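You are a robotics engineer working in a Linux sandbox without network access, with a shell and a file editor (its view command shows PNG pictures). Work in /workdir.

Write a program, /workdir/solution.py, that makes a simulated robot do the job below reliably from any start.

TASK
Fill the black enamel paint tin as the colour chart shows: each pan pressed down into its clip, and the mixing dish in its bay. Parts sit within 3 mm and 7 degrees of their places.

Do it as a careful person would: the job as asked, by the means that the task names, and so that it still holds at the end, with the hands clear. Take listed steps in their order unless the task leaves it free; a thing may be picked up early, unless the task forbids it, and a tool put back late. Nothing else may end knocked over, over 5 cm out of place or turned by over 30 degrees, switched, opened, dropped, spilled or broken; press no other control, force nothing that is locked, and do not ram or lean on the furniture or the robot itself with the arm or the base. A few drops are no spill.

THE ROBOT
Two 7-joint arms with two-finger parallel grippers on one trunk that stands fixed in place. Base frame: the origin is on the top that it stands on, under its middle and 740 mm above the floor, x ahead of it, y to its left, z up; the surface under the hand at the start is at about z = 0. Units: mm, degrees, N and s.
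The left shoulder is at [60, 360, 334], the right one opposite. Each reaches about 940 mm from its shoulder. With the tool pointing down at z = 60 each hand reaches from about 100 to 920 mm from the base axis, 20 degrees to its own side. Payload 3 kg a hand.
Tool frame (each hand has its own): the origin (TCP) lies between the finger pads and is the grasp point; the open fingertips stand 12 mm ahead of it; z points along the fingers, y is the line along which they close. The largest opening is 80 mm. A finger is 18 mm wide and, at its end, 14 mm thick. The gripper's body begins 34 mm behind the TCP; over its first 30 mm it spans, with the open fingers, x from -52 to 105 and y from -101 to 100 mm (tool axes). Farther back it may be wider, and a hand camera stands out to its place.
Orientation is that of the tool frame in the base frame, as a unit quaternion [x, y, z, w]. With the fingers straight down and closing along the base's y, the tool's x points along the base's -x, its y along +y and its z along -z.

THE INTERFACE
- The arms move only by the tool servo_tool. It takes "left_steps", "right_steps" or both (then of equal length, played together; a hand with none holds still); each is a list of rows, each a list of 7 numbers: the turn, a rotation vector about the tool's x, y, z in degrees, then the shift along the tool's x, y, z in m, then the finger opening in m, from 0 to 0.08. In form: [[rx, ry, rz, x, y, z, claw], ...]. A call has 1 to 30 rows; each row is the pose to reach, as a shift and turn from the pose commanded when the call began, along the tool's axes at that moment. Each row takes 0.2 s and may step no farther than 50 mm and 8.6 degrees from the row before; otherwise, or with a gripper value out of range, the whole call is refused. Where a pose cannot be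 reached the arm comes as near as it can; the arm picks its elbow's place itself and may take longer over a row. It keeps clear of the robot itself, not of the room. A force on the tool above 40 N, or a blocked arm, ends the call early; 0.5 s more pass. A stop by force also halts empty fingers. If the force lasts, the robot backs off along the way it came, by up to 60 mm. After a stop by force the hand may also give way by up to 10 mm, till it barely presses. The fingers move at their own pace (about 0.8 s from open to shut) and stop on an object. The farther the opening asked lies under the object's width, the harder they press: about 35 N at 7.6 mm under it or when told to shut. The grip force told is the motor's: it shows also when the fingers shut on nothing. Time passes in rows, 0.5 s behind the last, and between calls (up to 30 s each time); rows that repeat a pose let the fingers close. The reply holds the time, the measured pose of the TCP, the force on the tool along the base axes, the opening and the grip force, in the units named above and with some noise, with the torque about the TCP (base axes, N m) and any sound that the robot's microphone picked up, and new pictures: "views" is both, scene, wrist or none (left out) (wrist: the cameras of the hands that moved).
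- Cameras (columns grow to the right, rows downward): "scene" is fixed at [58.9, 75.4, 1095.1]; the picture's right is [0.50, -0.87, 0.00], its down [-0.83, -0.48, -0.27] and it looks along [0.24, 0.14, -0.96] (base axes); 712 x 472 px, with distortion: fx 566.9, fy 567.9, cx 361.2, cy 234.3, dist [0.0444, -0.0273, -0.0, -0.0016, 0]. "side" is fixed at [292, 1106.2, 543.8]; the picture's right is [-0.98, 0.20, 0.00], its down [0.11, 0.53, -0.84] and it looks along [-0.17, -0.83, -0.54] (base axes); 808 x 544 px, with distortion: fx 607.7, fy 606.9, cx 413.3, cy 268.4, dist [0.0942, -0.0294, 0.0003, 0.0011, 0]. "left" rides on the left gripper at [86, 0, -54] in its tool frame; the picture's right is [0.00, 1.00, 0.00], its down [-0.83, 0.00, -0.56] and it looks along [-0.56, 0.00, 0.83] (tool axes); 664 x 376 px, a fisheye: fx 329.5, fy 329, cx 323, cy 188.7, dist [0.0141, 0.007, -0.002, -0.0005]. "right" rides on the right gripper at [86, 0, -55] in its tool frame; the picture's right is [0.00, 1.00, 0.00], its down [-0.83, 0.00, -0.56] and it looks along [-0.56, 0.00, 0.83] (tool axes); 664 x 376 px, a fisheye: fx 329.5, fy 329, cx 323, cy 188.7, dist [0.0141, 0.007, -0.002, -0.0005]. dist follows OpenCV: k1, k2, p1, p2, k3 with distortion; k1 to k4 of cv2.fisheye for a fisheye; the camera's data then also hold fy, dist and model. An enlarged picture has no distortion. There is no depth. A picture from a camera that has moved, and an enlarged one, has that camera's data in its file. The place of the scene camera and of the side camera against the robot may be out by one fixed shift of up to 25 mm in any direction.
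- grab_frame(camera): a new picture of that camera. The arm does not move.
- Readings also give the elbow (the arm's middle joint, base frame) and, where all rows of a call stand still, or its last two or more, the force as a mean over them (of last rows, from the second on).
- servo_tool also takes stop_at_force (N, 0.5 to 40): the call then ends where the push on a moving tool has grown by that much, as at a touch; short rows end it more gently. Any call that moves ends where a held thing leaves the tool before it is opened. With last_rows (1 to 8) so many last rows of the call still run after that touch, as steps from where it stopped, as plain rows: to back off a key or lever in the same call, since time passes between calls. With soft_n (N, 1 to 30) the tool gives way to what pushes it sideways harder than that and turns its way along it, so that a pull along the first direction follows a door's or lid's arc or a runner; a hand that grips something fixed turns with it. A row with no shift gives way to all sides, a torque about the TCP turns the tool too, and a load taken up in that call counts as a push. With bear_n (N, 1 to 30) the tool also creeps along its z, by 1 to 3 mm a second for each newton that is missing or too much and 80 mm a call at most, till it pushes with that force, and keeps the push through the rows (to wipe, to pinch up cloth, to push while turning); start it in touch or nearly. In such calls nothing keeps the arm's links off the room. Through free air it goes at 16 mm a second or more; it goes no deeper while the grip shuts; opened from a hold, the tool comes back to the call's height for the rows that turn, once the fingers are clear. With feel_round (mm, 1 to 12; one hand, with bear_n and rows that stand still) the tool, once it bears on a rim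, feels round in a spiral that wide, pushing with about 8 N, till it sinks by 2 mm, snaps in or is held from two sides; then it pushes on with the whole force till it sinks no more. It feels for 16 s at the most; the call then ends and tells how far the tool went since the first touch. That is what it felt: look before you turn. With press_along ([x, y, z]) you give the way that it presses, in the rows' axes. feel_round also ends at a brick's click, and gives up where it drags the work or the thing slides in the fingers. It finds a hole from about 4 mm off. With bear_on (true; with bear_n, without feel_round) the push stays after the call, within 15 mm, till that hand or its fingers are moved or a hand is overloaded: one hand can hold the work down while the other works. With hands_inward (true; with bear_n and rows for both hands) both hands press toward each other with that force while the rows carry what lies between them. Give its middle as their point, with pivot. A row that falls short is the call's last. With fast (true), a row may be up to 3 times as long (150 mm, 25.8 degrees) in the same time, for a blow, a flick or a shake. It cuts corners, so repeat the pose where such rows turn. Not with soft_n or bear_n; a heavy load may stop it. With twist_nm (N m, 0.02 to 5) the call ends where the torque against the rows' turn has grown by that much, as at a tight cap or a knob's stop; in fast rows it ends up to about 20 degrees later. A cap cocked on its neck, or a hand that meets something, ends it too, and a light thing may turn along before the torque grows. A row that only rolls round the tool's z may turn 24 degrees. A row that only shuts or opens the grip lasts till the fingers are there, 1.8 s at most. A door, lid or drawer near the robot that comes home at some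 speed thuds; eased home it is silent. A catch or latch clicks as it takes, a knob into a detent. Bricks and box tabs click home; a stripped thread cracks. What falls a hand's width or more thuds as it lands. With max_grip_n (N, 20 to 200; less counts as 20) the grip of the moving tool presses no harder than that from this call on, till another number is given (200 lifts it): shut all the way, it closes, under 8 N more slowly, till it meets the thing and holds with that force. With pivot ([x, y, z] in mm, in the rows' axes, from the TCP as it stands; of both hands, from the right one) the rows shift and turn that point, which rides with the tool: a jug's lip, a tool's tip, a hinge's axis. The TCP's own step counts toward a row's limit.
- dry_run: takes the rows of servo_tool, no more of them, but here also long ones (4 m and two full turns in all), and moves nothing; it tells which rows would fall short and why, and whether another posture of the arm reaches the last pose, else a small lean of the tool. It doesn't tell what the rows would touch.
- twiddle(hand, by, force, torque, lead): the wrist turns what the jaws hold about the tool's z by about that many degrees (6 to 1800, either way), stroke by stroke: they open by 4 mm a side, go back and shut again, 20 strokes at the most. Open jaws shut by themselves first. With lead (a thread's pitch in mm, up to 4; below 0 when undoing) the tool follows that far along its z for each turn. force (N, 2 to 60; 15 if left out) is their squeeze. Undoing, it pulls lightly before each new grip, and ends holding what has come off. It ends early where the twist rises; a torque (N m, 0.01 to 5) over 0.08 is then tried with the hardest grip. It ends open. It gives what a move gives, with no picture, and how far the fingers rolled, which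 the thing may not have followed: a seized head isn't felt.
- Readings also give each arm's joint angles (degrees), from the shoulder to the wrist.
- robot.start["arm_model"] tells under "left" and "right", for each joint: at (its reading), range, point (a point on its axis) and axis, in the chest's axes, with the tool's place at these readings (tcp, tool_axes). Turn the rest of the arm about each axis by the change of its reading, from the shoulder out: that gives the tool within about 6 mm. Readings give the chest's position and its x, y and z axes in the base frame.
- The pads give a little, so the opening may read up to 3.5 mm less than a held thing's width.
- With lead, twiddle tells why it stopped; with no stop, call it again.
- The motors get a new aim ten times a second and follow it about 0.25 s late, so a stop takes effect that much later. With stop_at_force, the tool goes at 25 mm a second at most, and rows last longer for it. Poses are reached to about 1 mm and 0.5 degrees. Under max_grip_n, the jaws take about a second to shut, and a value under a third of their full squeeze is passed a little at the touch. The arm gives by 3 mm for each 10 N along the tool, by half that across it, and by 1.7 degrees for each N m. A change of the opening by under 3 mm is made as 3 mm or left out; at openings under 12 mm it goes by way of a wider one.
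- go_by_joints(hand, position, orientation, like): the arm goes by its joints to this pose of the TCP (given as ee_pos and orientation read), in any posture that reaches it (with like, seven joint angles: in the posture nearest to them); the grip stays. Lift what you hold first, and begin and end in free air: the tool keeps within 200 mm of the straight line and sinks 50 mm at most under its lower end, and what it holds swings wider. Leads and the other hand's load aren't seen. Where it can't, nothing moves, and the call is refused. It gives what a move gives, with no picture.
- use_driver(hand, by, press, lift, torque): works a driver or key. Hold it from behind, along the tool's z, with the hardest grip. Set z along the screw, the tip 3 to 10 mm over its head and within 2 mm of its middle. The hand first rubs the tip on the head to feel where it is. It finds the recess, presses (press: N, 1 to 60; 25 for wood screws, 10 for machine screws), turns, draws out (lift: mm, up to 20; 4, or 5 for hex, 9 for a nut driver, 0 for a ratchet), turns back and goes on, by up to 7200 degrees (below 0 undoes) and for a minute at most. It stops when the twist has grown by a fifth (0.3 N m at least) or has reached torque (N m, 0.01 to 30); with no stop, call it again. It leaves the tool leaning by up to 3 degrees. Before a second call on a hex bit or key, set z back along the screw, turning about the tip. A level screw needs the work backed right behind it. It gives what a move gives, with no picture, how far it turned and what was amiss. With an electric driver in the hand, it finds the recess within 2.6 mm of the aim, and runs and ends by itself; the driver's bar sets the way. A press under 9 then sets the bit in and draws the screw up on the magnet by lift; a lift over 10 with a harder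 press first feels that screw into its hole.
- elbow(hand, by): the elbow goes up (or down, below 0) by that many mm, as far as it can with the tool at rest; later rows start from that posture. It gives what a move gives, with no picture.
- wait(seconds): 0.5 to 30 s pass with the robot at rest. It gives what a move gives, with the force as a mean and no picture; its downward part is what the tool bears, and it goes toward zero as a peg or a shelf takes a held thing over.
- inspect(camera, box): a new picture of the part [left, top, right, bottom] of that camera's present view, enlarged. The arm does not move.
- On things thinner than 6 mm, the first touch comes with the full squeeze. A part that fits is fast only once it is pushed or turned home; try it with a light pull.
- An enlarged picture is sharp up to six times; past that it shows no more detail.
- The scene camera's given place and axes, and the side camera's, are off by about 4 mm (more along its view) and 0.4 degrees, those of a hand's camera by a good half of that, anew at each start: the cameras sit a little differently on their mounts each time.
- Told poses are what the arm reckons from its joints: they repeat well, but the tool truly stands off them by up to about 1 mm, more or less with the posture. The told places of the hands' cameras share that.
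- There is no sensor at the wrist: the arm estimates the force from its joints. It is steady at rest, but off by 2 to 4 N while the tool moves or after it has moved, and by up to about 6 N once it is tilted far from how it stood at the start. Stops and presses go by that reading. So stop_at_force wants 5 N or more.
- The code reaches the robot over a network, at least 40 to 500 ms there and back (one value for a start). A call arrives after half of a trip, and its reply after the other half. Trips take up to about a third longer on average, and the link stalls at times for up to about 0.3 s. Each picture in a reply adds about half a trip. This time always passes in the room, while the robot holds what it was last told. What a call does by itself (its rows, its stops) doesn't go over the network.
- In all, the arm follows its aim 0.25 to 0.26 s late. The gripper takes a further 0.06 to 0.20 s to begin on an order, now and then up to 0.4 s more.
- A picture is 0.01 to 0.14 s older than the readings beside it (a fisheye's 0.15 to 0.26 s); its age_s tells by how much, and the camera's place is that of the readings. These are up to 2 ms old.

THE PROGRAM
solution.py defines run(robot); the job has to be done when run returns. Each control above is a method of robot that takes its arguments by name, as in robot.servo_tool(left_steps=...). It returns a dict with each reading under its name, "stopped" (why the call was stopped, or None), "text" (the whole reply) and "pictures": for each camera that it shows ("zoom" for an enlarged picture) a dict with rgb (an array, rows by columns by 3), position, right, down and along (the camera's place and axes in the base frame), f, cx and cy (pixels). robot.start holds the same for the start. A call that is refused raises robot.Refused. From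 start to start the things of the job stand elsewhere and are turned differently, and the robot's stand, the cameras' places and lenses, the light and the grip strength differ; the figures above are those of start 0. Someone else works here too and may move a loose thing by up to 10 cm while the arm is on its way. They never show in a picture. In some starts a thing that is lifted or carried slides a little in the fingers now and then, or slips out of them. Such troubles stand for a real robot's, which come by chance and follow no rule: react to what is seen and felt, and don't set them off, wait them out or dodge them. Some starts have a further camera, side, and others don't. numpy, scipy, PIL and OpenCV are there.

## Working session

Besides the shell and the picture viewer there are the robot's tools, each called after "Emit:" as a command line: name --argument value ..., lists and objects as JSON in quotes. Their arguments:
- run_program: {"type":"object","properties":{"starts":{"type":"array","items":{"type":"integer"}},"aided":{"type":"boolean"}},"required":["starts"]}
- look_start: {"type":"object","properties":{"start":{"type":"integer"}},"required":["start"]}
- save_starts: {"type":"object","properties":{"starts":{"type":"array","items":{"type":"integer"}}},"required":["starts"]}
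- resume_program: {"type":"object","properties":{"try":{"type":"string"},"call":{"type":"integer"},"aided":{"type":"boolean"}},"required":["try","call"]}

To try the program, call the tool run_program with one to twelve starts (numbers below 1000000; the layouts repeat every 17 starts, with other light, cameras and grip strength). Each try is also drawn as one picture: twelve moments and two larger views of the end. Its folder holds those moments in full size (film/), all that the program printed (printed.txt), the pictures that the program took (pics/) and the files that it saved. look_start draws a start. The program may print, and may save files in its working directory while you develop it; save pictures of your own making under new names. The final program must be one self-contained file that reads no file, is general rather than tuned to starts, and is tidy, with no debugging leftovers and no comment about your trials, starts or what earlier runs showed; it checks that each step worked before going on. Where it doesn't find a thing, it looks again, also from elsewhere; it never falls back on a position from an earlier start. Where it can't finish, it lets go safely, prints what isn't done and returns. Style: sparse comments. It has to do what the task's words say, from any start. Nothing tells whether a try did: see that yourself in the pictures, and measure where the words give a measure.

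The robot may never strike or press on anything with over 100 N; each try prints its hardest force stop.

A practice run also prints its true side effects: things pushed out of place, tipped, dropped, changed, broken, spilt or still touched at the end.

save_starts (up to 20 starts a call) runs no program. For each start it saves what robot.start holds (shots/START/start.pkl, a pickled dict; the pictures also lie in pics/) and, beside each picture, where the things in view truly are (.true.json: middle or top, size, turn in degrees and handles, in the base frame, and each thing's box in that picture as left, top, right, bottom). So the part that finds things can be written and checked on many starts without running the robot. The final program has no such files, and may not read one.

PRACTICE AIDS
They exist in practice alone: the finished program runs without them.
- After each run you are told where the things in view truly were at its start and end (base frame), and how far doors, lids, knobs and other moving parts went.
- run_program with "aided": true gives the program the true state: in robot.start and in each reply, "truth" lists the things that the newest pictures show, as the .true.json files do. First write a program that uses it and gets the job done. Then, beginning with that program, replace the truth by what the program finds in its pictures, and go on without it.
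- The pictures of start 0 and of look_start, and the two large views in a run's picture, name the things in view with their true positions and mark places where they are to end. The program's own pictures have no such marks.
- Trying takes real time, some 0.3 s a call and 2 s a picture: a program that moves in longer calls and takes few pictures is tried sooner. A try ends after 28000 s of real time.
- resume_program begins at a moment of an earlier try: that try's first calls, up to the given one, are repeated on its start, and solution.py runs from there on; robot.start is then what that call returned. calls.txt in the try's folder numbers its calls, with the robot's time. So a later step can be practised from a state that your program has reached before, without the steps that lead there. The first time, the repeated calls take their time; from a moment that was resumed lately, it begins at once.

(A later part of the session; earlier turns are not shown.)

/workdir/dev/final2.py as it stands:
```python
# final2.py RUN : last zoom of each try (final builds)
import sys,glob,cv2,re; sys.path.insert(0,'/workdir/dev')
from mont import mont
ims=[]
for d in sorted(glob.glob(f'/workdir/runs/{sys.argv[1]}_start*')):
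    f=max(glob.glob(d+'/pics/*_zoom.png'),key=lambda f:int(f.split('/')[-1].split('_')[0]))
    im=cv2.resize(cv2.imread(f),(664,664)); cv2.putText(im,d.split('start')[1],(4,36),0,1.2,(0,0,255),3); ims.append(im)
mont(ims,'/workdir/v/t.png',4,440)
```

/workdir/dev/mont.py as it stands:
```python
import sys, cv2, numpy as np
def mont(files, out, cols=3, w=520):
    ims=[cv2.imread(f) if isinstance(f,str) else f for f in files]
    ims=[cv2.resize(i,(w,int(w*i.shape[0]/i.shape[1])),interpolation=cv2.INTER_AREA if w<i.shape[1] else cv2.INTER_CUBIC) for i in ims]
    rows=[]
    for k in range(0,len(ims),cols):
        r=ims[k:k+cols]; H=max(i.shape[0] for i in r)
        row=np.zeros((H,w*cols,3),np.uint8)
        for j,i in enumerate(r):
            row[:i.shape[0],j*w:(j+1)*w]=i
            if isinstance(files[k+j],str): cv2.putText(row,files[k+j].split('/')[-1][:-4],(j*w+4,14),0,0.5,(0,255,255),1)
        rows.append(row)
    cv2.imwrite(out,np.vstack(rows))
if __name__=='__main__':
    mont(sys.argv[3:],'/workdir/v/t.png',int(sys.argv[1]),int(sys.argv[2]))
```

View /workdir/v/t.png

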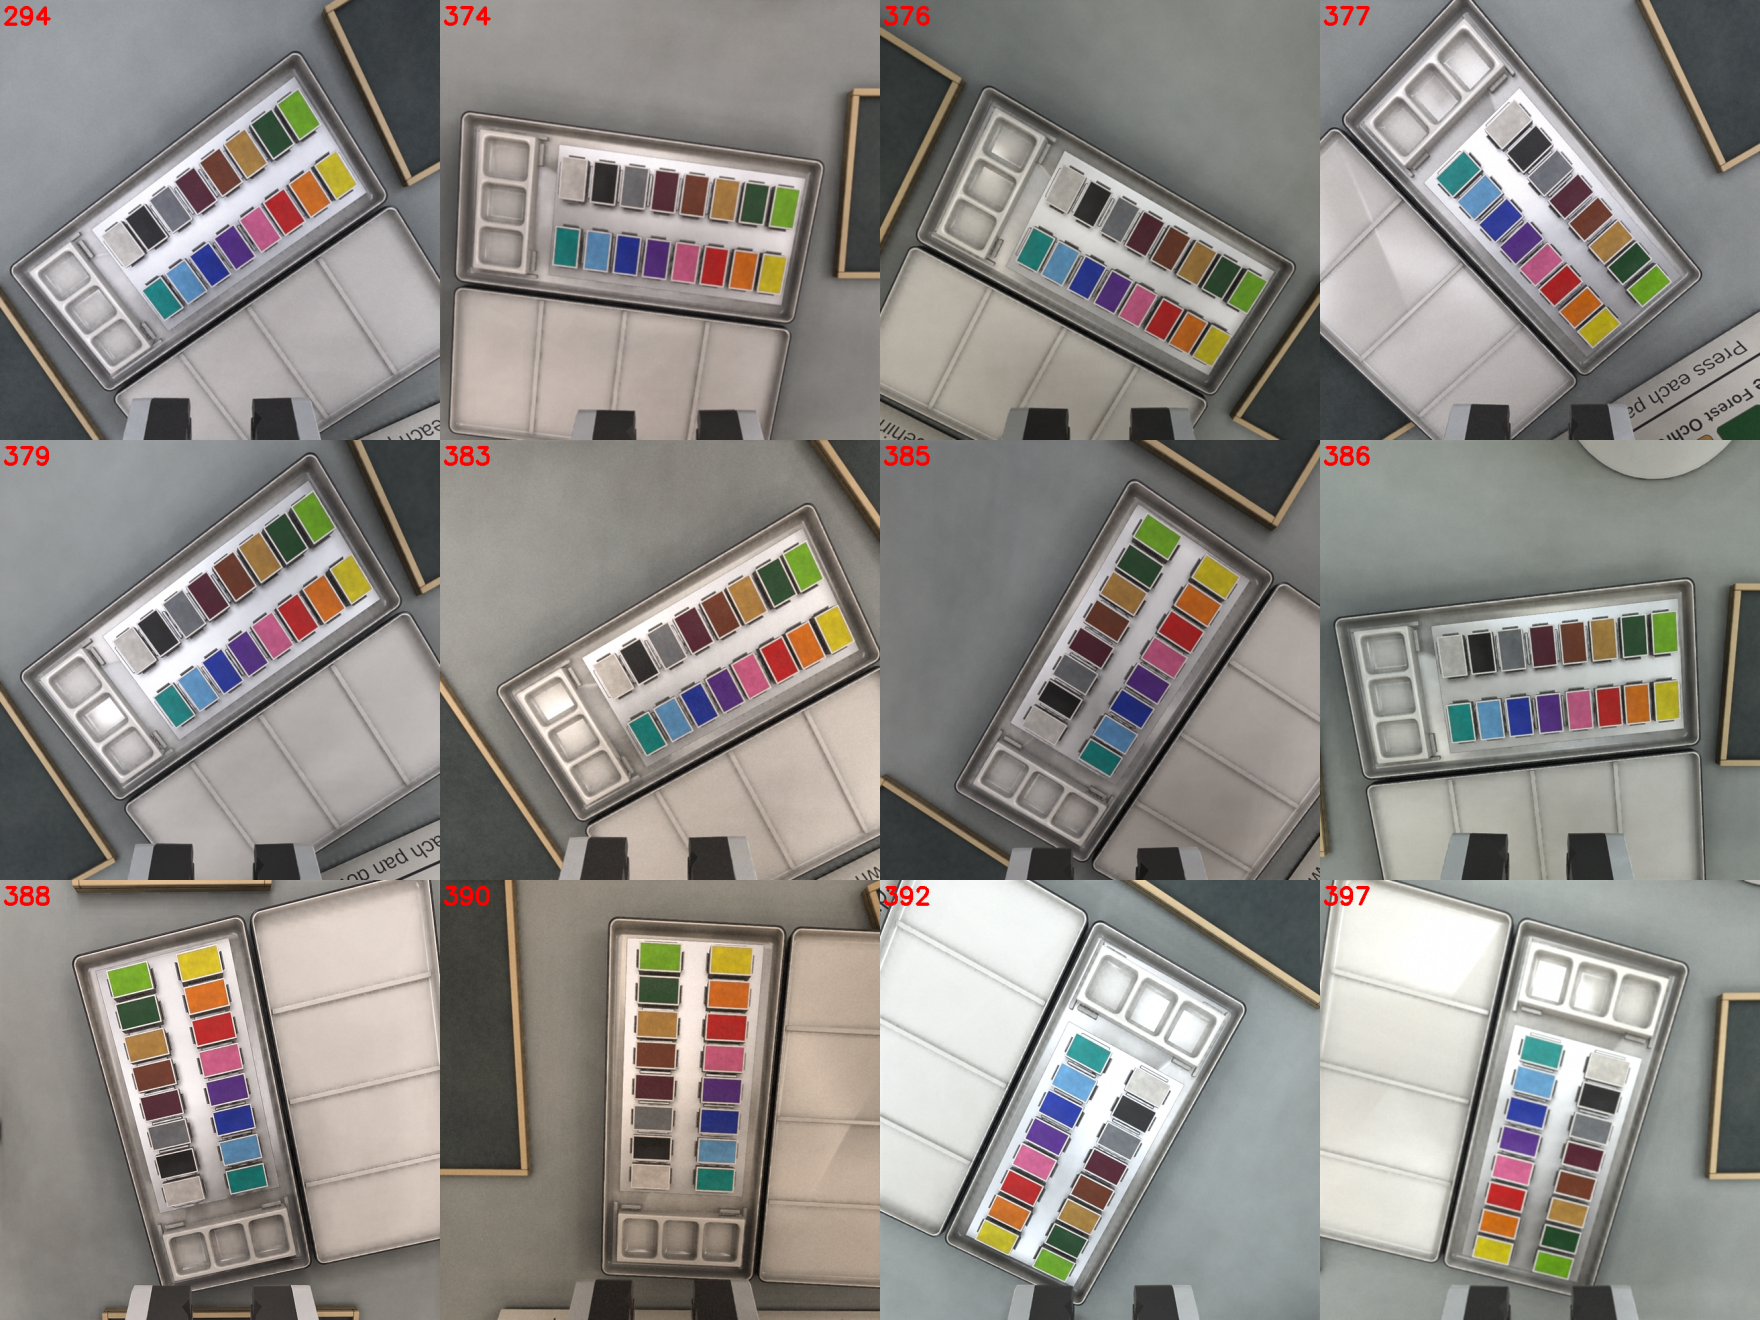

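Emit:
run_program --starts '[412,415,416,418,421,423,437,453,473,478,498,510]'

```text
start 412: the program ran to its end; ended at 942 s after 667 calls; force stops 2, the hardest at 40 N; side effects: none; picture: runs/040_start412/film.png
truly, at the start (base frame, mm): black enamel paint tin middle [362.0, 18.0, 11.0], turned 7.0 degrees; lemon watercolour pan middle [477.0, 325.0, 6.0], turned 1.0 degrees; orange watercolour pan middle [110.0, 222.0, 6.0], turned -52.0 degrees; scarlet watercolour pan middle [310.0, -278.0, 12.0], turned 83.0 degrees; rose watercolour pan middle [397.0, 467.0, 6.0], turned 24.0 degrees; violet watercolour pan middle [369.0, -392.0, 6.0], turned 174.0 degrees; cobalt watercolour pan middle [243.0, -180.0, 12.0], turned -93.0 degrees; sky watercolour pan middle [469.0, -130.0, 6.0], turned -107.0 degrees; teal watercolour pan middle [317.0, 238.0, 12.0], turned -179.0 degrees; lime watercolour pan middle [264.0, 344.0, 12.0], turned -45.0 degrees; forest watercolour pan middle [178.0, -153.0, 6.0], turned 6.0 degrees; ochre watercolour pan middle [423.0, 313.0, 6.0], turned -150.0 degrees; sienna watercolour pan middle [410.0, 387.0, 6.0], turned -40.0 degrees; maroon watercolour pan middle [319.0, -229.0, 12.0], turned 17.0 degrees; grey watercolour pan middle [250.0, 493.0, 6.0], turned 81.0 degrees; black watercolour pan middle [147.0, 145.0, 6.0], turned -111.0 degrees
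truly, at the end (base frame, mm): black enamel paint tin middle [363.0, 17.0, 11.0], turned 7.0 degrees; lemon watercolour pan middle [252.0, 30.0, 14.0], turned 7.0 degrees; orange watercolour pan middle [274.0, 33.0, 14.0], turned 7.0 degrees; scarlet watercolour pan middle [297.0, 35.0, 14.0], turned -173.0 degrees; rose watercolour pan middle [319.0, 38.0, 14.0], turned -173.0 degrees; violet watercolour pan middle [342.0, 40.0, 14.0], turned -173.0 degrees; cobalt watercolour pan middle [364.0, 43.0, 14.0], turned 7.0 degrees; sky watercolour pan middle [386.0, 45.0, 14.0], turned 7.0 degrees; teal watercolour pan middle [409.0, 48.0, 14.0], turned -173.0 degrees; lime watercolour pan middle [258.0, -20.0, 14.0], turned 7.0 degrees; forest watercolour pan middle [280.0, -17.0, 14.0], turned 7.0 degrees; ochre watercolour pan middle [303.0, -15.0, 14.0], turned -173.0 degrees; sienna watercolour pan middle [325.0, -12.0, 14.0], turned 7.0 degrees; maroon watercolour pan middle [347.0, -10.0, 14.0], turned 7.0 degrees; grey watercolour pan middle [370.0, -7.0, 14.0], turned 7.0 degrees; black watercolour pan middle [392.0, -4.0, 14.0], turned -173.0 degrees
A step failed (the part is not where it was); looking again.
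A step failed (there is no room for the fingers); looking again.
The tin is filled as the chart shows.

start 415: the program ran to its end; ended at 1038 s after 715 calls; force stops 0; side effects: none; picture: runs/040_start415/film.png
truly, at the start (base frame, mm): black enamel paint tin middle [214.0, -2.0, 11.0], turned 9.0 degrees; lemon watercolour pan middle [368.0, 274.0, 6.0], turned 128.0 degrees; orange watercolour pan middle [240.0, 410.0, 12.0], turned -83.0 degrees; scarlet watercolour pan middle [436.0, -52.0, 6.0], turned 173.0 degrees; rose watercolour pan middle [296.0, 286.0, 12.0], turned -118.0 degrees; violet watercolour pan middle [425.0, 10.0, 6.0], turned -39.0 degrees; cobalt watercolour pan middle [269.0, -127.0, 12.0], turned 122.0 degrees; sky watercolour pan middle [46.0, -152.0, 6.0], turned 24.0 degrees; teal watercolour pan middle [368.0, 375.0, 6.0], turned 72.0 degrees; lime watercolour pan middle [354.0, 199.0, 6.0], turned 86.0 degrees; forest watercolour pan middle [400.0, -334.0, 6.0], turned -7.0 degrees; ochre watercolour pan middle [390.0, 87.0, 6.0], turned 145.0 degrees; sienna watercolour pan middle [383.0, 148.0, 6.0], turned 90.0 degrees; maroon watercolour pan middle [172.0, -119.0, 6.0], turned -91.0 degrees; grey watercolour pan middle [296.0, 382.0, 12.0], turned -159.0 degrees; black watercolour pan middle [381.0, -184.0, 12.0], turned -113.0 degrees
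truly, at the end (base frame, mm): black enamel paint tin middle [213.0, -2.0, 11.0], turned 9.0 degrees; lemon watercolour pan middle [103.0, 6.0, 14.0], turned -171.0 degrees; orange watercolour pan middle [124.0, 9.0, 14.0], turned 9.0 degrees; scarlet watercolour pan middle [147.0, 13.0, 14.0], turned 9.0 degrees; rose watercolour pan middle [168.0, 16.0, 14.0], turned 9.0 degrees; violet watercolour pan middle [192.0, 20.0, 14.0], turned 9.0 degrees; cobalt watercolour pan middle [214.0, 24.0, 14.0], turned -171.0 degrees; sky watercolour pan middle [235.0, 27.0, 14.0], turned 9.0 degrees; teal watercolour pan middle [258.0, 31.0, 14.0], turned 9.0 degrees; lime watercolour pan middle [111.0, -44.0, 14.0], turned -171.0 degrees; forest watercolour pan middle [132.0, -40.0, 14.0], turned -171.0 degrees; ochre watercolour pan middle [155.0, -37.0, 14.0], turned 9.0 degrees; sienna watercolour pan middle [177.0, -33.0, 14.0], turned 9.0 degrees; maroon watercolour pan middle [200.0, -29.0, 14.0], turned 9.0 degrees; grey watercolour pan middle [222.0, -26.0, 14.0], turned -171.0 degrees; black watercolour pan middle [243.0, -22.0, 14.0], turned -171.0 degrees
The tin is filled as the chart shows.

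start 416: the program ran to its end; ended at 1157 s after 756 calls; force stops 0; side effects: none; picture: runs/040_start416/film.png
truly, at the start (base frame, mm): black enamel paint tin middle [270.0, 160.0, 11.0], turned -90.0 degrees; lemon watercolour pan middle [307.0, 476.0, 12.0], turned 116.0 degrees; orange watercolour pan middle [406.0, 406.0, 6.0], turned -41.0 degrees; scarlet watercolour pan middle [273.0, -153.0, 12.0], turned 125.0 degrees; rose watercolour pan middle [180.0, 508.0, 6.0], turned -122.0 degrees; violet watercolour pan middle [428.0, -256.0, 6.0], turned -67.0 degrees; cobalt watercolour pan middle [168.0, -232.0, 6.0], turned 180.0 degrees; sky watercolour pan middle [116.0, 0.0, 6.0], turned 132.0 degrees; teal watercolour pan middle [378.0, 461.0, 6.0], turned -166.0 degrees; lime watercolour pan middle [381.0, 552.0, 6.0], turned 11.0 degrees; forest watercolour pan middle [375.0, -108.0, 12.0], turned -167.0 degrees; ochre watercolour pan middle [74.0, 212.0, 6.0], turned -126.0 degrees; sienna watercolour pan middle [254.0, 576.0, 6.0], turned 26.0 degrees; maroon watercolour pan middle [136.0, 87.0, 6.0], turned 179.0 degrees; grey watercolour pan middle [405.0, 332.0, 6.0], turned -144.0 degrees; black watercolour pan middle [306.0, -94.0, 12.0], turned -41.0 degrees
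truly, at the end (base frame, mm): black enamel paint tin middle [271.0, 160.0, 11.0], turned -90.0 degrees; lemon watercolour pan middle [296.0, 269.0, 14.0], turned 90.0 degrees; orange watercolour pan middle [296.0, 246.0, 14.0], turned 90.0 degrees; scarlet watercolour pan middle [296.0, 223.0, 14.0], turned -90.0 degrees; rose watercolour pan middle [296.0, 202.0, 14.0], turned 90.0 degrees; violet watercolour pan middle [296.0, 179.0, 14.0], turned -90.0 degrees; cobalt watercolour pan middle [296.0, 157.0, 14.0], turned 90.0 degrees; sky watercolour pan middle [296.0, 134.0, 14.0], turned 90.0 degrees; teal watercolour pan middle [296.0, 112.0, 14.0], turned 90.0 degrees; lime watercolour pan middle [246.0, 269.0, 14.0], turned -90.0 degrees; forest watercolour pan middle [246.0, 246.0, 14.0], turned -90.0 degrees; ochre watercolour pan middle [246.0, 224.0, 14.0], turned -90.0 degrees; sienna watercolour pan middle [246.0, 201.0, 14.0], turned 90.0 degrees; maroon watercolour pan middle [246.0, 179.0, 14.0], turned -90.0 degrees; grey watercolour pan middle [246.0, 156.0, 14.0], turned -90.0 degrees; black watercolour pan middle [246.0, 134.0, 14.0], turned -90.0 degrees
A step failed (the part was lost); looking again.
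A step failed (there is no room for the fingers); looking again.
The tin is filled as the chart shows.

start 418: the program ran to its end; ended at 1055 s after 700 calls; force stops 0; side effects: none; picture: runs/040_start418/film.png
truly, at the start (base frame, mm): black enamel paint tin middle [297.0, 261.0, 11.0], turned -94.0 degrees; lemon watercolour pan middle [447.0, 468.0, 6.0], turned 104.0 degrees; orange watercolour pan middle [437.0, 591.0, 6.0], turned 45.0 degrees; scarlet watercolour pan middle [497.0, 94.0, 6.0], turned -66.0 degrees; rose watercolour pan middle [186.0, 605.0, 6.0], turned 113.0 degrees; violet watercolour pan middle [304.0, -187.0, 6.0], turned 157.0 degrees; cobalt watercolour pan middle [196.0, -145.0, 6.0], turned -36.0 degrees; sky watercolour pan middle [184.0, 205.0, 6.0], turned -21.0 degrees; teal watercolour pan middle [313.0, 550.0, 12.0], turned -118.0 degrees; lime watercolour pan middle [248.0, 570.0, 12.0], turned 8.0 degrees; forest watercolour pan middle [90.0, -41.0, 6.0], turned 35.0 degrees; ochre watercolour pan middle [294.0, 475.0, 12.0], turned 83.0 degrees; sienna watercolour pan middle [360.0, 571.0, 6.0], turned -1.0 degrees; maroon watercolour pan middle [462.0, -70.0, 6.0], turned 158.0 degrees; grey watercolour pan middle [284.0, 675.0, 6.0], turned 83.0 degrees; black watercolour pan middle [257.0, -127.0, 6.0], turned -159.0 degrees
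truly, at the end (base frame, mm): black enamel paint tin middle [297.0, 262.0, 11.0], turned -94.0 degrees; lemon watercolour pan middle [329.0, 368.0, 14.0], turned 86.0 degrees; orange watercolour pan middle [328.0, 346.0, 14.0], turned -94.0 degrees; scarlet watercolour pan middle [326.0, 323.0, 14.0], turned -94.0 degrees; rose watercolour pan middle [325.0, 301.0, 14.0], turned 86.0 degrees; violet watercolour pan middle [323.0, 279.0, 14.0], turned -94.0 degrees; cobalt watercolour pan middle [322.0, 256.0, 14.0], turned 86.0 degrees; sky watercolour pan middle [320.0, 234.0, 14.0], turned 86.0 degrees; teal watercolour pan middle [318.0, 211.0, 14.0], turned 86.0 degrees; lime watercolour pan middle [279.0, 372.0, 14.0], turned 86.0 degrees; forest watercolour pan middle [278.0, 349.0, 14.0], turned -94.0 degrees; ochre watercolour pan middle [276.0, 327.0, 14.0], turned 86.0 degrees; sienna watercolour pan middle [275.0, 304.0, 14.0], turned 86.0 degrees; maroon watercolour pan middle [273.0, 282.0, 14.0], turned -94.0 degrees; grey watercolour pan middle [271.0, 259.0, 14.0], turned 86.0 degrees; black watercolour pan middle [270.0, 237.0, 14.0], turned -94.0 degrees
The tin is filled as the chart shows.

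start 421: the program ran to its end; ended at 1047 s after 682 calls; force stops 2, the hardest at 40 N; side effects: none; picture: runs/040_start421/film.png
truly, at the start (base frame, mm): black enamel paint tin middle [280.0, 147.0, 11.0], turned -90.0 degrees; lemon watercolour pan middle [372.0, 324.0, 6.0], turned -160.0 degrees; orange watercolour pan middle [384.0, 468.0, 6.0], turned 99.0 degrees; scarlet watercolour pan middle [91.0, -122.0, 6.0], turned -175.0 degrees; rose watercolour pan middle [244.0, 410.0, 12.0], turned -31.0 degrees; violet watercolour pan middle [389.0, -266.0, 6.0], turned 125.0 degrees; cobalt watercolour pan middle [303.0, -108.0, 12.0], turned 72.0 degrees; sky watercolour pan middle [179.0, -264.0, 6.0], turned 170.0 degrees; teal watercolour pan middle [260.0, 573.0, 6.0], turned -101.0 degrees; lime watercolour pan middle [435.0, 373.0, 6.0], turned 171.0 degrees; forest watercolour pan middle [256.0, -25.0, 12.0], turned -8.0 degrees; ochre watercolour pan middle [331.0, 549.0, 6.0], turned 9.0 degrees; sienna watercolour pan middle [107.0, 214.0, 6.0], turned 99.0 degrees; maroon watercolour pan middle [247.0, -133.0, 12.0], turned 0.0 degrees; grey watercolour pan middle [255.0, 351.0, 12.0], turned -64.0 degrees; black watercolour pan middle [73.0, -178.0, 6.0], turned -148.0 degrees
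truly, at the end (base frame, mm): black enamel paint tin middle [280.0, 147.0, 11.0], turned -90.0 degrees; lemon watercolour pan middle [305.0, 257.0, 14.0], turned -90.0 degrees; orange watercolour pan middle [305.0, 233.0, 14.0], turned -90.0 degrees; scarlet watercolour pan middle [305.0, 211.0, 14.0], turned 90.0 degrees; rose watercolour pan middle [305.0, 189.0, 14.0], turned 90.0 degrees; violet watercolour pan middle [305.0, 166.0, 14.0], turned -90.0 degrees; cobalt watercolour pan middle [306.0, 144.0, 14.0], turned 90.0 degrees; sky watercolour pan middle [306.0, 121.0, 14.0], turned 90.0 degrees; teal watercolour pan middle [306.0, 98.0, 14.0], turned 90.0 degrees; lime watercolour pan middle [255.0, 255.0, 14.0], turned -90.0 degrees; forest watercolour pan middle [255.0, 234.0, 14.0], turned 90.0 degrees; ochre watercolour pan middle [255.0, 211.0, 14.0], turned -90.0 degrees; sienna watercolour pan middle [255.0, 188.0, 14.0], turned 90.0 degrees; maroon watercolour pan middle [255.0, 166.0, 14.0], turned -90.0 degrees; grey watercolour pan middle [255.0, 144.0, 14.0], turned -90.0 degrees; black watercolour pan middle [256.0, 120.0, 14.0], turned 90.0 degrees
The tin is filled as the chart shows.

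start 423: the program ran to its end; ended at 942 s after 677 calls; force stops 0; side effects: none; picture: runs/040_start423/film.png
truly, at the start (base frame, mm): black enamel paint tin middle [359.0, 200.0, 11.0], turned 164.0 degrees; lemon watercolour pan middle [122.0, 250.0, 6.0], turned -140.0 degrees; orange watercolour pan middle [150.0, 202.0, 6.0], turned -109.0 degrees; scarlet watercolour pan middle [261.0, -283.0, 6.0], turned 116.0 degrees; rose watercolour pan middle [287.0, 571.0, 6.0], turned 35.0 degrees; violet watercolour pan middle [383.0, -216.0, 6.0], turned 82.0 degrees; cobalt watercolour pan middle [484.0, -46.0, 6.0], turned 164.0 degrees; sky watercolour pan middle [361.0, -267.0, 6.0], turned 20.0 degrees; teal watercolour pan middle [142.0, 108.0, 6.0], turned -39.0 degrees; lime watercolour pan middle [467.0, 388.0, 6.0], turned 144.0 degrees; forest watercolour pan middle [148.0, -26.0, 6.0], turned -144.0 degrees; ochre watercolour pan middle [145.0, 541.0, 6.0], turned -90.0 degrees; sienna watercolour pan middle [82.0, 576.0, 6.0], turned -152.0 degrees; maroon watercolour pan middle [237.0, 8.0, 6.0], turned -93.0 degrees; grey watercolour pan middle [449.0, 488.0, 6.0], turned -103.0 degrees; black watercolour pan middle [83.0, -153.0, 6.0], turned -145.0 degrees
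truly, at the end (base frame, mm): black enamel paint tin middle [359.0, 199.0, 11.0], turned 164.0 degrees; lemon watercolour pan middle [456.0, 145.0, 14.0], turned 164.0 degrees; orange watercolour pan middle [435.0, 151.0, 14.0], turned 164.0 degrees; scarlet watercolour pan middle [414.0, 157.0, 14.0], turned 164.0 degrees; rose watercolour pan middle [392.0, 164.0, 14.0], turned -16.0 degrees; violet watercolour pan middle [370.0, 170.0, 14.0], turned -16.0 degrees; cobalt watercolour pan middle [349.0, 176.0, 14.0], turned 164.0 degrees; sky watercolour pan middle [327.0, 183.0, 14.0], turned -16.0 degrees; teal watercolour pan middle [306.0, 189.0, 14.0], turned -16.0 degrees; lime watercolour pan middle [471.0, 193.0, 14.0], turned 164.0 degrees; forest watercolour pan middle [449.0, 199.0, 14.0], turned -16.0 degrees; ochre watercolour pan middle [428.0, 205.0, 14.0], turned 164.0 degrees; sienna watercolour pan middle [406.0, 212.0, 14.0], turned 164.0 degrees; maroon watercolour pan middle [385.0, 218.0, 14.0], turned -16.0 degrees; grey watercolour pan middle [363.0, 225.0, 14.0], turned 164.0 degrees; black watercolour pan middle [341.0, 231.0, 14.0], turned 164.0 degrees
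A step failed (there is no way to get there); looking again.
The tin is filled as the chart shows.

start 437: the program ran to its end; ended at 1133 s after 742 calls; force stops 1, the hardest at 40 N; side effects: none; picture: runs/040_start437/film.png
truly, at the start (base frame, mm): black enamel paint tin middle [279.0, 264.0, 11.0], turned -84.0 degrees; lemon watercolour pan middle [171.0, 357.0, 6.0], turned -160.0 degrees; orange watercolour pan middle [225.0, 457.0, 12.0], turned -15.0 degrees; scarlet watercolour pan middle [76.0, -63.0, 6.0], turned 154.0 degrees; rose watercolour pan middle [79.0, 637.0, 6.0], turned 52.0 degrees; violet watercolour pan middle [482.0, 69.0, 6.0], turned 24.0 degrees; cobalt watercolour pan middle [346.0, -174.0, 6.0], turned -91.0 degrees; sky watercolour pan middle [197.0, -164.0, 6.0], turned -10.0 degrees; teal watercolour pan middle [390.0, 556.0, 6.0], turned -2.0 degrees; lime watercolour pan middle [238.0, 556.0, 12.0], turned -35.0 degrees; forest watercolour pan middle [36.0, 231.0, 6.0], turned 82.0 degrees; ochre watercolour pan middle [321.0, 464.0, 12.0], turned -13.0 degrees; sienna watercolour pan middle [294.0, 691.0, 6.0], turned 100.0 degrees; maroon watercolour pan middle [526.0, 87.0, 6.0], turned 178.0 degrees; grey watercolour pan middle [374.0, 628.0, 6.0], turned 171.0 degrees; black watercolour pan middle [275.0, -199.0, 6.0], turned -78.0 degrees
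truly, at the end (base frame, mm): black enamel paint tin middle [279.0, 265.0, 11.0], turned -84.0 degrees; lemon watercolour pan middle [292.0, 376.0, 14.0], turned 96.0 degrees; orange watercolour pan middle [295.0, 354.0, 14.0], turned -84.0 degrees; scarlet watercolour pan middle [297.0, 332.0, 14.0], turned 96.0 degrees; rose watercolour pan middle [299.0, 308.0, 14.0], turned -84.0 degrees; violet watercolour pan middle [302.0, 286.0, 14.0], turned 96.0 degrees; cobalt watercolour pan middle [304.0, 264.0, 14.0], turned 96.0 degrees; sky watercolour pan middle [307.0, 241.0, 14.0], turned 96.0 degrees; teal watercolour pan middle [309.0, 220.0, 14.0], turned -84.0 degrees; lime watercolour pan middle [242.0, 370.0, 14.0], turned -84.0 degrees; forest watercolour pan middle [245.0, 348.0, 14.0], turned -84.0 degrees; ochre watercolour pan middle [247.0, 326.0, 14.0], turned -84.0 degrees; sienna watercolour pan middle [250.0, 304.0, 14.0], turned -84.0 degrees; maroon watercolour pan middle [252.0, 281.0, 14.0], turned -84.0 degrees; grey watercolour pan middle [254.0, 259.0, 14.0], turned 96.0 degrees; black watercolour pan middle [257.0, 236.0, 14.0], turned -84.0 degrees
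A step failed (the part is not where it was); looking again.
A step failed (the right arm was stopped: stopped (right hand): the held thing left the tool; the commanded pose is now the measured one); looking again.
The tin is filled as the chart shows.

start 453: the program ran to its end; ended at 1118 s after 709 calls; force stops 0; side effects: none; picture: runs/040_start453/film.png
truly, at the start (base frame, mm): black enamel paint tin middle [295.0, 62.0, 11.0], turned -92.0 degrees; lemon watercolour pan middle [139.0, 433.0, 6.0], turned -9.0 degrees; orange watercolour pan middle [466.0, 318.0, 6.0], turned -41.0 degrees; scarlet watercolour pan middle [344.0, -287.0, 12.0], turned -18.0 degrees; rose watercolour pan middle [387.0, 304.0, 6.0], turned 131.0 degrees; violet watercolour pan middle [442.0, -172.0, 6.0], turned 31.0 degrees; cobalt watercolour pan middle [249.0, -221.0, 12.0], turned 28.0 degrees; sky watercolour pan middle [300.0, -367.0, 6.0], turned 139.0 degrees; teal watercolour pan middle [247.0, 323.0, 12.0], turned -13.0 degrees; lime watercolour pan middle [269.0, 477.0, 6.0], turned 129.0 degrees; forest watercolour pan middle [181.0, 110.0, 6.0], turned 122.0 degrees; ochre watercolour pan middle [279.0, 248.0, 12.0], turned -94.0 degrees; sienna watercolour pan middle [78.0, 141.0, 6.0], turned 118.0 degrees; maroon watercolour pan middle [453.0, -107.0, 6.0], turned 78.0 degrees; grey watercolour pan middle [391.0, 249.0, 6.0], turned 150.0 degrees; black watercolour pan middle [225.0, -406.0, 6.0], turned -5.0 degrees
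truly, at the end (base frame, mm): black enamel paint tin middle [295.0, 62.0, 11.0], turned -92.0 degrees; lemon watercolour pan middle [325.0, 170.0, 14.0], turned 88.0 degrees; orange watercolour pan middle [324.0, 147.0, 14.0], turned -92.0 degrees; scarlet watercolour pan middle [323.0, 124.0, 14.0], turned -92.0 degrees; rose watercolour pan middle [322.0, 103.0, 14.0], turned 88.0 degrees; violet watercolour pan middle [321.0, 79.0, 14.0], turned 88.0 degrees; cobalt watercolour pan middle [320.0, 57.0, 14.0], turned 88.0 degrees; sky watercolour pan middle [320.0, 35.0, 14.0], turned 88.0 degrees; teal watercolour pan middle [319.0, 13.0, 14.0], turned -92.0 degrees; lime watercolour pan middle [275.0, 172.0, 14.0], turned 88.0 degrees; forest watercolour pan middle [274.0, 149.0, 14.0], turned 88.0 degrees; ochre watercolour pan middle [273.0, 127.0, 14.0], turned -92.0 degrees; sienna watercolour pan middle [272.0, 105.0, 14.0], turned 88.0 degrees; maroon watercolour pan middle [271.0, 81.0, 14.0], turned 88.0 degrees; grey watercolour pan middle [270.0, 59.0, 14.0], turned 88.0 degrees; black watercolour pan middle [269.0, 37.0, 14.0], turned -92.0 degrees
A step failed (there is no way to get there); looking again.
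The tin is filled as the chart shows.

start 473: the program ran to its end; ended at 1057 s after 725 calls; force stops 3, the hardest at 40 N; side effects: none; picture: runs/040_start473/film.png
truly, at the start (base frame, mm): black enamel paint tin middle [292.0, 357.0, 11.0], turned -78.0 degrees; lemon watercolour pan middle [164.0, 286.0, 6.0], turned 176.0 degrees; orange watercolour pan middle [393.0, 590.0, 6.0], turned -109.0 degrees; scarlet watercolour pan middle [444.0, 129.0, 6.0], turned 0.0 degrees; rose watercolour pan middle [394.0, 541.0, 6.0], turned -81.0 degrees; violet watercolour pan middle [574.0, 79.0, 6.0], turned -54.0 degrees; cobalt watercolour pan middle [277.0, -37.0, 6.0], turned -8.0 degrees; sky watercolour pan middle [326.0, 31.0, 12.0], turned -112.0 degrees; teal watercolour pan middle [353.0, 762.0, 6.0], turned 18.0 degrees; lime watercolour pan middle [130.0, 544.0, 6.0], turned -82.0 degrees; forest watercolour pan middle [336.0, 177.0, 12.0], turned 75.0 degrees; ochre watercolour pan middle [431.0, 647.0, 6.0], turned 140.0 degrees; sienna watercolour pan middle [322.0, 632.0, 12.0], turned -164.0 degrees; maroon watercolour pan middle [246.0, 163.0, 12.0], turned -101.0 degrees; grey watercolour pan middle [22.0, 696.0, 6.0], turned -84.0 degrees; black watercolour pan middle [401.0, -50.0, 6.0], turned -123.0 degrees
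truly, at the end (base frame, mm): black enamel paint tin middle [292.0, 358.0, 11.0], turned -78.0 degrees; lemon watercolour pan middle [294.0, 469.0, 14.0], turned -78.0 degrees; orange watercolour pan middle [298.0, 448.0, 14.0], turned 102.0 degrees; scarlet watercolour pan middle [303.0, 425.0, 14.0], turned 102.0 degrees; rose watercolour pan middle [308.0, 404.0, 14.0], turned 102.0 degrees; violet watercolour pan middle [313.0, 382.0, 14.0], turned -78.0 degrees; cobalt watercolour pan middle [318.0, 360.0, 14.0], turned -78.0 degrees; sky watercolour pan middle [323.0, 338.0, 14.0], turned -78.0 degrees; teal watercolour pan middle [328.0, 315.0, 14.0], turned 102.0 degrees; lime watercolour pan middle [245.0, 458.0, 14.0], turned -78.0 degrees; forest watercolour pan middle [249.0, 437.0, 14.0], turned 102.0 degrees; ochre watercolour pan middle [254.0, 415.0, 14.0], turned -78.0 degrees; sienna watercolour pan middle [259.0, 392.0, 14.0], turned -78.0 degrees; maroon watercolour pan middle [264.0, 371.0, 14.0], turned 102.0 degrees; grey watercolour pan middle [269.0, 349.0, 14.0], turned 102.0 degrees; black watercolour pan middle [274.0, 327.0, 14.0], turned -78.0 degrees
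A step failed (the part is not where it was); looking again.
The tin is filled as the chart shows.

start 478: the program ran to its end; ended at 1254 s after 723 calls; force stops 1, the hardest at 49 N; side effects: none; picture: runs/040_start478/film.png
truly, at the start (base frame, mm): black enamel paint tin middle [273.0, 160.0, 11.0], turned -89.0 degrees; lemon watercolour pan middle [401.0, 548.0, 6.0], turned 1.0 degrees; orange watercolour pan middle [76.0, 468.0, 6.0], turned -76.0 degrees; scarlet watercolour pan middle [263.0, -131.0, 12.0], turned 26.0 degrees; rose watercolour pan middle [236.0, 499.0, 12.0], turned -103.0 degrees; violet watercolour pan middle [84.0, 104.0, 6.0], turned -73.0 degrees; cobalt watercolour pan middle [288.0, -55.0, 12.0], turned 151.0 degrees; sky watercolour pan middle [246.0, -23.0, 12.0], turned -95.0 degrees; teal watercolour pan middle [158.0, 102.0, 6.0], turned 9.0 degrees; lime watercolour pan middle [408.0, 342.0, 6.0], turned -137.0 degrees; forest watercolour pan middle [79.0, 36.0, 6.0], turned 87.0 degrees; ochre watercolour pan middle [113.0, 237.0, 6.0], turned -6.0 degrees; sienna watercolour pan middle [408.0, 400.0, 6.0], turned -10.0 degrees; maroon watercolour pan middle [180.0, -224.0, 6.0], turned -166.0 degrees; grey watercolour pan middle [305.0, 568.0, 6.0], turned -79.0 degrees; black watercolour pan middle [85.0, -49.0, 6.0], turned -37.0 degrees
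truly, at the end (base frame, mm): black enamel paint tin middle [274.0, 160.0, 11.0], turned -89.0 degrees; lemon watercolour pan middle [297.0, 269.0, 14.0], turned -89.0 degrees; orange watercolour pan middle [298.0, 246.0, 14.0], turned 91.0 degrees; scarlet watercolour pan middle [298.0, 224.0, 14.0], turned 91.0 degrees; rose watercolour pan middle [299.0, 202.0, 14.0], turned 91.0 degrees; violet watercolour pan middle [299.0, 179.0, 14.0], turned -89.0 degrees; cobalt watercolour pan middle [299.0, 157.0, 14.0], turned 91.0 degrees; sky watercolour pan middle [300.0, 134.0, 14.0], turned -89.0 degrees; teal watercolour pan middle [300.0, 112.0, 14.0], turned -89.0 degrees; lime watercolour pan middle [247.0, 269.0, 14.0], turned -89.0 degrees; forest watercolour pan middle [248.0, 246.0, 14.0], turned 91.0 degrees; ochre watercolour pan middle [248.0, 223.0, 14.0], turned 91.0 degrees; sienna watercolour pan middle [248.0, 201.0, 14.0], turned -89.0 degrees; maroon watercolour pan middle [249.0, 178.0, 14.0], turned 91.0 degrees; grey watercolour pan middle [249.0, 156.0, 14.0], turned -89.0 degrees; black watercolour pan middle [249.0, 134.0, 14.0], turned -89.0 degrees
A step failed (the part is not where it was); looking again.
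The tin is filled as the chart shows.

start 498: the program ran to its end; ended at 999 s after 708 calls; force stops 3, the hardest at 40 N; side effects: none; picture: runs/040_start498/film.png
truly, at the start (base frame, mm): black enamel paint tin middle [307.0, 157.0, 11.0], turned -85.0 degrees; lemon watercolour pan middle [460.0, 550.0, 6.0], turned 39.0 degrees; orange watercolour pan middle [169.0, 29.0, 6.0], turned 165.0 degrees; scarlet watercolour pan middle [25.0, -151.0, 6.0], turned -169.0 degrees; rose watercolour pan middle [404.0, 591.0, 6.0], turned 164.0 degrees; violet watercolour pan middle [297.0, -129.0, 12.0], turned 177.0 degrees; cobalt watercolour pan middle [288.0, -29.0, 12.0], turned 144.0 degrees; sky watercolour pan middle [221.0, -271.0, 6.0], turned -91.0 degrees; teal watercolour pan middle [180.0, 543.0, 6.0], turned -143.0 degrees; lime watercolour pan middle [435.0, 368.0, 6.0], turned 114.0 degrees; forest watercolour pan middle [467.0, -22.0, 6.0], turned 158.0 degrees; ochre watercolour pan middle [447.0, 425.0, 6.0], turned 40.0 degrees; sienna watercolour pan middle [329.0, 353.0, 12.0], turned 160.0 degrees; maroon watercolour pan middle [475.0, -232.0, 6.0], turned -44.0 degrees; grey watercolour pan middle [185.0, 314.0, 6.0], turned 167.0 degrees; black watercolour pan middle [177.0, -226.0, 6.0], turned -78.0 degrees
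truly, at the end (base frame, mm): black enamel paint tin middle [307.0, 158.0, 11.0], turned -85.0 degrees; lemon watercolour pan middle [322.0, 268.0, 14.0], turned -85.0 degrees; orange watercolour pan middle [324.0, 246.0, 14.0], turned 95.0 degrees; scarlet watercolour pan middle [326.0, 223.0, 14.0], turned 95.0 degrees; rose watercolour pan middle [328.0, 201.0, 14.0], turned 95.0 degrees; violet watercolour pan middle [330.0, 178.0, 14.0], turned 95.0 degrees; cobalt watercolour pan middle [332.0, 156.0, 14.0], turned 95.0 degrees; sky watercolour pan middle [334.0, 133.0, 14.0], turned 95.0 degrees; teal watercolour pan middle [336.0, 111.0, 14.0], turned 95.0 degrees; lime watercolour pan middle [272.0, 263.0, 14.0], turned 95.0 degrees; forest watercolour pan middle [274.0, 242.0, 14.0], turned -85.0 degrees; ochre watercolour pan middle [276.0, 218.0, 14.0], turned 95.0 degrees; sienna watercolour pan middle [278.0, 196.0, 14.0], turned 95.0 degrees; maroon watercolour pan middle [280.0, 173.0, 14.0], turned 95.0 degrees; grey watercolour pan middle [282.0, 151.0, 14.0], turned 95.0 degrees; black watercolour pan middle [284.0, 128.0, 14.0], turned 95.0 degrees
A step failed (there is no room for the fingers); looking again.
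A step failed (the part is not where it was); looking again.
The tin is filled as the chart shows.

start 510: the program ran to its end; ended at 974 s after 687 calls; force stops 0; side effects: none; picture: runs/040_start510/film.png
truly, at the start (base frame, mm): black enamel paint tin middle [301.0, 264.0, 11.0], turned -97.0 degrees; lemon watercolour pan middle [371.0, 437.0, 6.0], turned -129.0 degrees; orange watercolour pan middle [387.0, 541.0, 6.0], turned 117.0 degrees; scarlet watercolour pan middle [348.0, 63.0, 12.0], turned -91.0 degrees; rose watercolour pan middle [382.0, 592.0, 6.0], turned -86.0 degrees; violet watercolour pan middle [226.0, -80.0, 12.0], turned -26.0 degrees; cobalt watercolour pan middle [174.0, -173.0, 6.0], turned -64.0 degrees; sky watercolour pan middle [448.0, 95.0, 6.0], turned -129.0 degrees; teal watercolour pan middle [108.0, 605.0, 6.0], turned -154.0 degrees; lime watercolour pan middle [236.0, 562.0, 12.0], turned -33.0 degrees; forest watercolour pan middle [537.0, -60.0, 6.0], turned -81.0 degrees; ochre watercolour pan middle [258.0, 679.0, 6.0], turned 36.0 degrees; sienna watercolour pan middle [422.0, 441.0, 6.0], turned -78.0 degrees; maroon watercolour pan middle [83.0, -21.0, 6.0], turned -144.0 degrees; grey watercolour pan middle [229.0, 507.0, 12.0], turned -160.0 degrees; black watercolour pan middle [270.0, -196.0, 6.0], turned -174.0 degrees
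truly, at the end (base frame, mm): black enamel paint tin middle [301.0, 264.0, 11.0], turned -97.0 degrees; lemon watercolour pan middle [340.0, 368.0, 14.0], turned -97.0 degrees; orange watercolour pan middle [337.0, 346.0, 14.0], turned 83.0 degrees; scarlet watercolour pan middle [335.0, 324.0, 14.0], turned -97.0 degrees; rose watercolour pan middle [332.0, 302.0, 14.0], turned 83.0 degrees; violet watercolour pan middle [329.0, 279.0, 14.0], turned 83.0 degrees; cobalt watercolour pan middle [326.0, 257.0, 14.0], turned 83.0 degrees; sky watercolour pan middle [323.0, 235.0, 14.0], turned -97.0 degrees; teal watercolour pan middle [320.0, 213.0, 14.0], turned 83.0 degrees; lime watercolour pan middle [291.0, 375.0, 14.0], turned 83.0 degrees; forest watercolour pan middle [288.0, 353.0, 14.0], turned -97.0 degrees; ochre watercolour pan middle [285.0, 330.0, 14.0], turned 83.0 degrees; sienna watercolour pan middle [282.0, 308.0, 14.0], turned 83.0 degrees; maroon watercolour pan middle [279.0, 286.0, 14.0], turned 83.0 degrees; grey watercolour pan middle [276.0, 264.0, 14.0], turned 83.0 degrees; black watercolour pan middle [273.0, 241.0, 14.0], turned 83.0 degrees
The tin is filled as the chart shows.
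```

```bash
cd /workdir; timeout 500 python3 dev/final2.py 040; cmp solution.py /tmp/final_039.py && cmp solution.py runs/040_start510/solution.py && echo same; grep -n "#" solution.py | cut -c1-170; grep -n -i "start [0-9]\|trial\|earlier run\|truth\|debug" solution.py; wc -l solution.py
python3 - <<'EOF'
import ast,re
s=open('/workdir/solution.py').read(); t=ast.parse(s)
names=[n.name for n in ast.walk(t) if isinstance(n,(ast.FunctionDef,ast.ClassDef))]+[a.asname or a.name for n in t.body if isinstance(n,(ast.Import,ast.ImportFrom)) for a in n.names]+[x.id for n in t.body if isinstance(n,ast.Assign) for tg in n.targets for x in ast.walk(tg) if isinstance(x,ast.Name)]
print('unused:',[n for n in set(names) if not n.startswith('__') and len(re.findall(r'\b'+n+r'\b',s))<2])
EOF
```

```text
same
39:# ---------------------------------------------------------------- the robot's shape and reach
47:# Links 1 to 6 as capsules, with the arm stretched straight up from its foot.
199:# ---------------------------------------------------------------- obstacles and ways round them
349:# ---------------------------------------------------------------- pictures
407:# ---------------------------------------------------------------- finding shapes by their edges
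535:# ---------------------------------------------------------------- the things of the job
539:# Even white paint is darker than this share of the bare pan's brightness.
542:# The tin's x runs toward the dish, its y toward the hinge. Places 0 to 7 are the hinge row, 16 is the bay.
558:# A pan that lies paint down, and one on its side or on its end with the paint toward its x.
561:# The chart is a leaning A3 card; its x runs along its foot, its y up its face.
595:    # The swatches repeat, so the card's ends must tell which column is which.
822:# ---------------------------------------------------------------- driving a hand
1002:# ---------------------------------------------------------------- what lies where
1356:# ---------------------------------------------------------------- choosing grasps
1359:# A part held by its sides has to be let go this far above its place, as the fingers then meet the tin's rim.
1619:# ---------------------------------------------------------------- the job
1714:            # A pan that stops higher than its clip would stop it stands on a divider, so it is first tried elsewhere.
1754:            # A pan that leans on a divider is nearly down in its middle, but not level.
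1969 solution.py
unused: []
```

View /workdir/v/t.png

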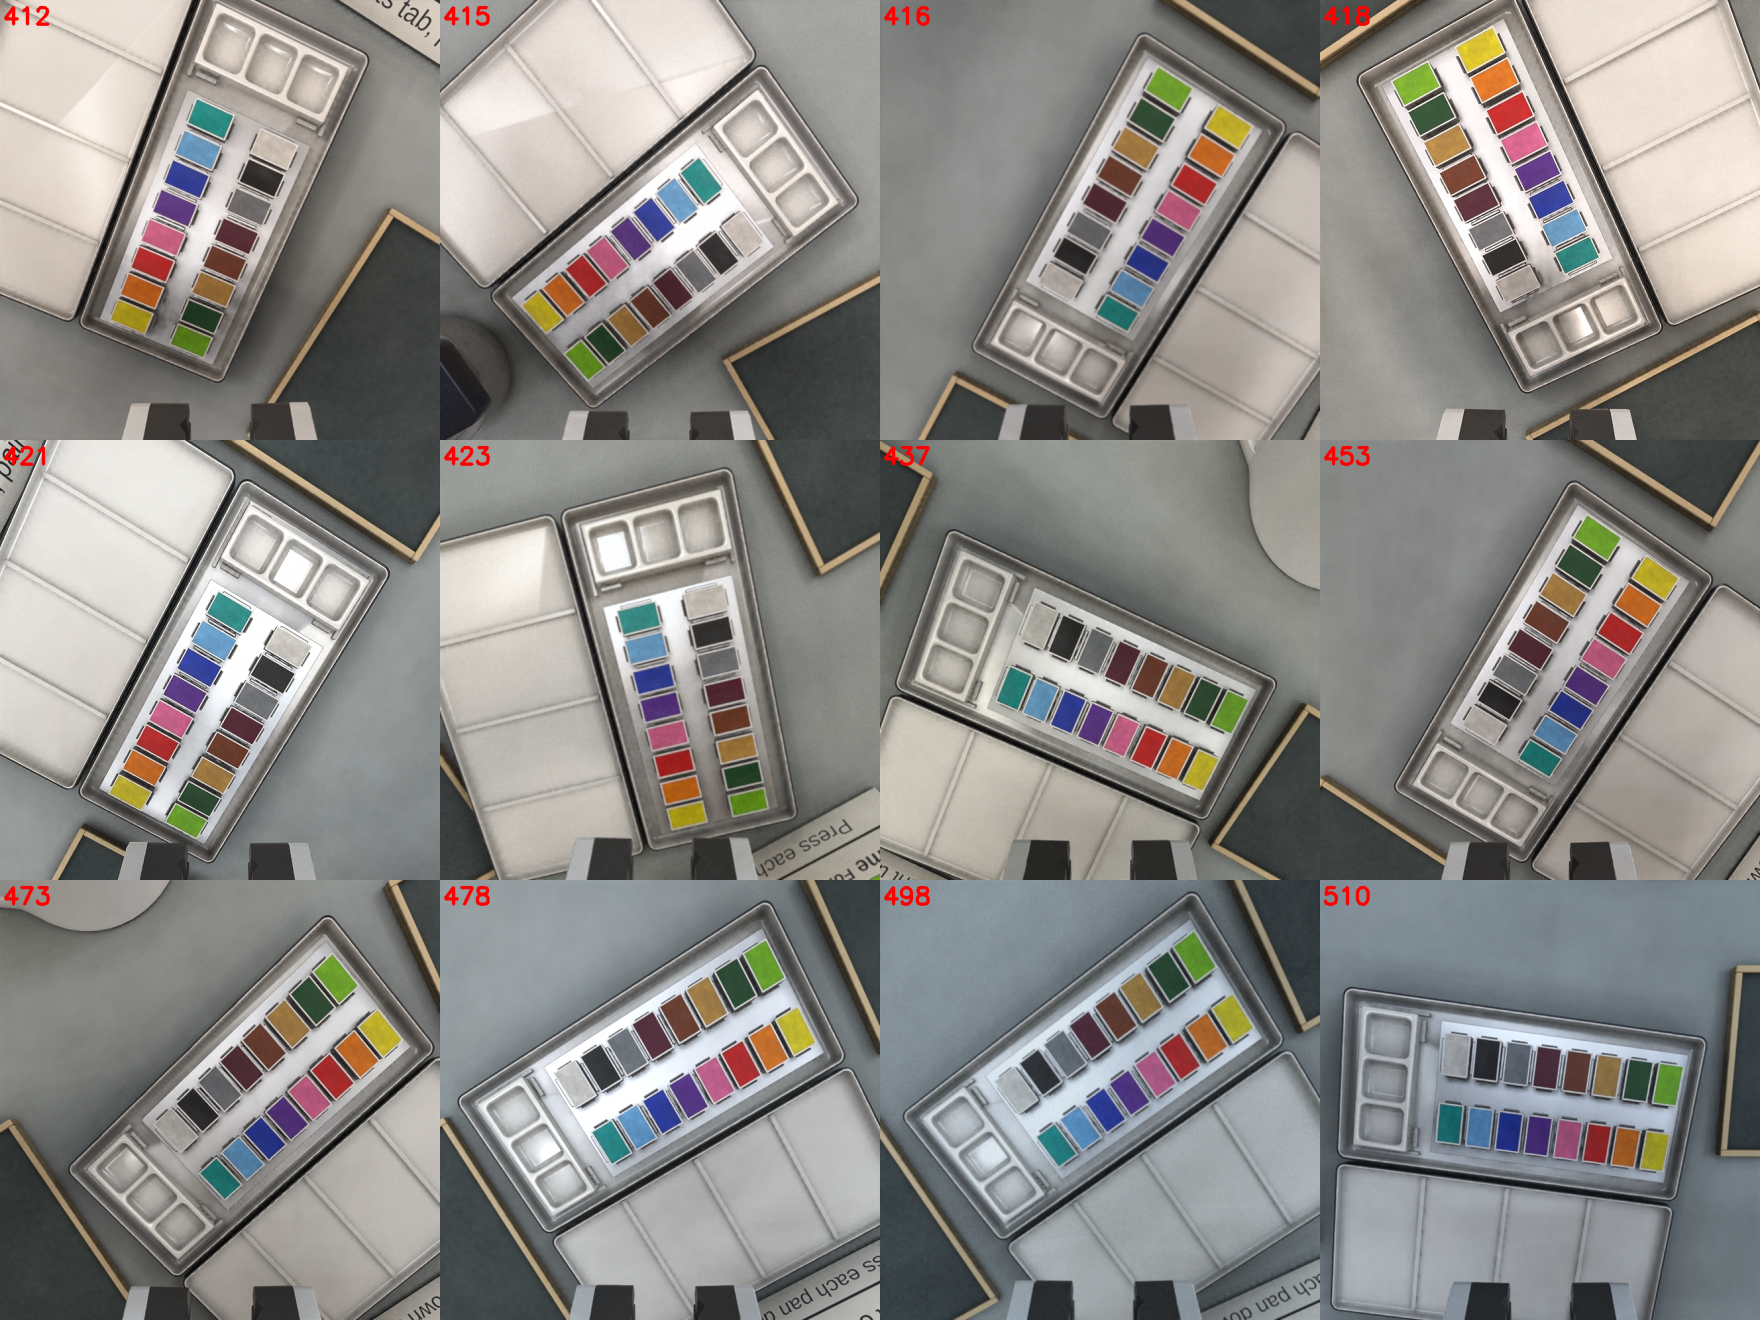

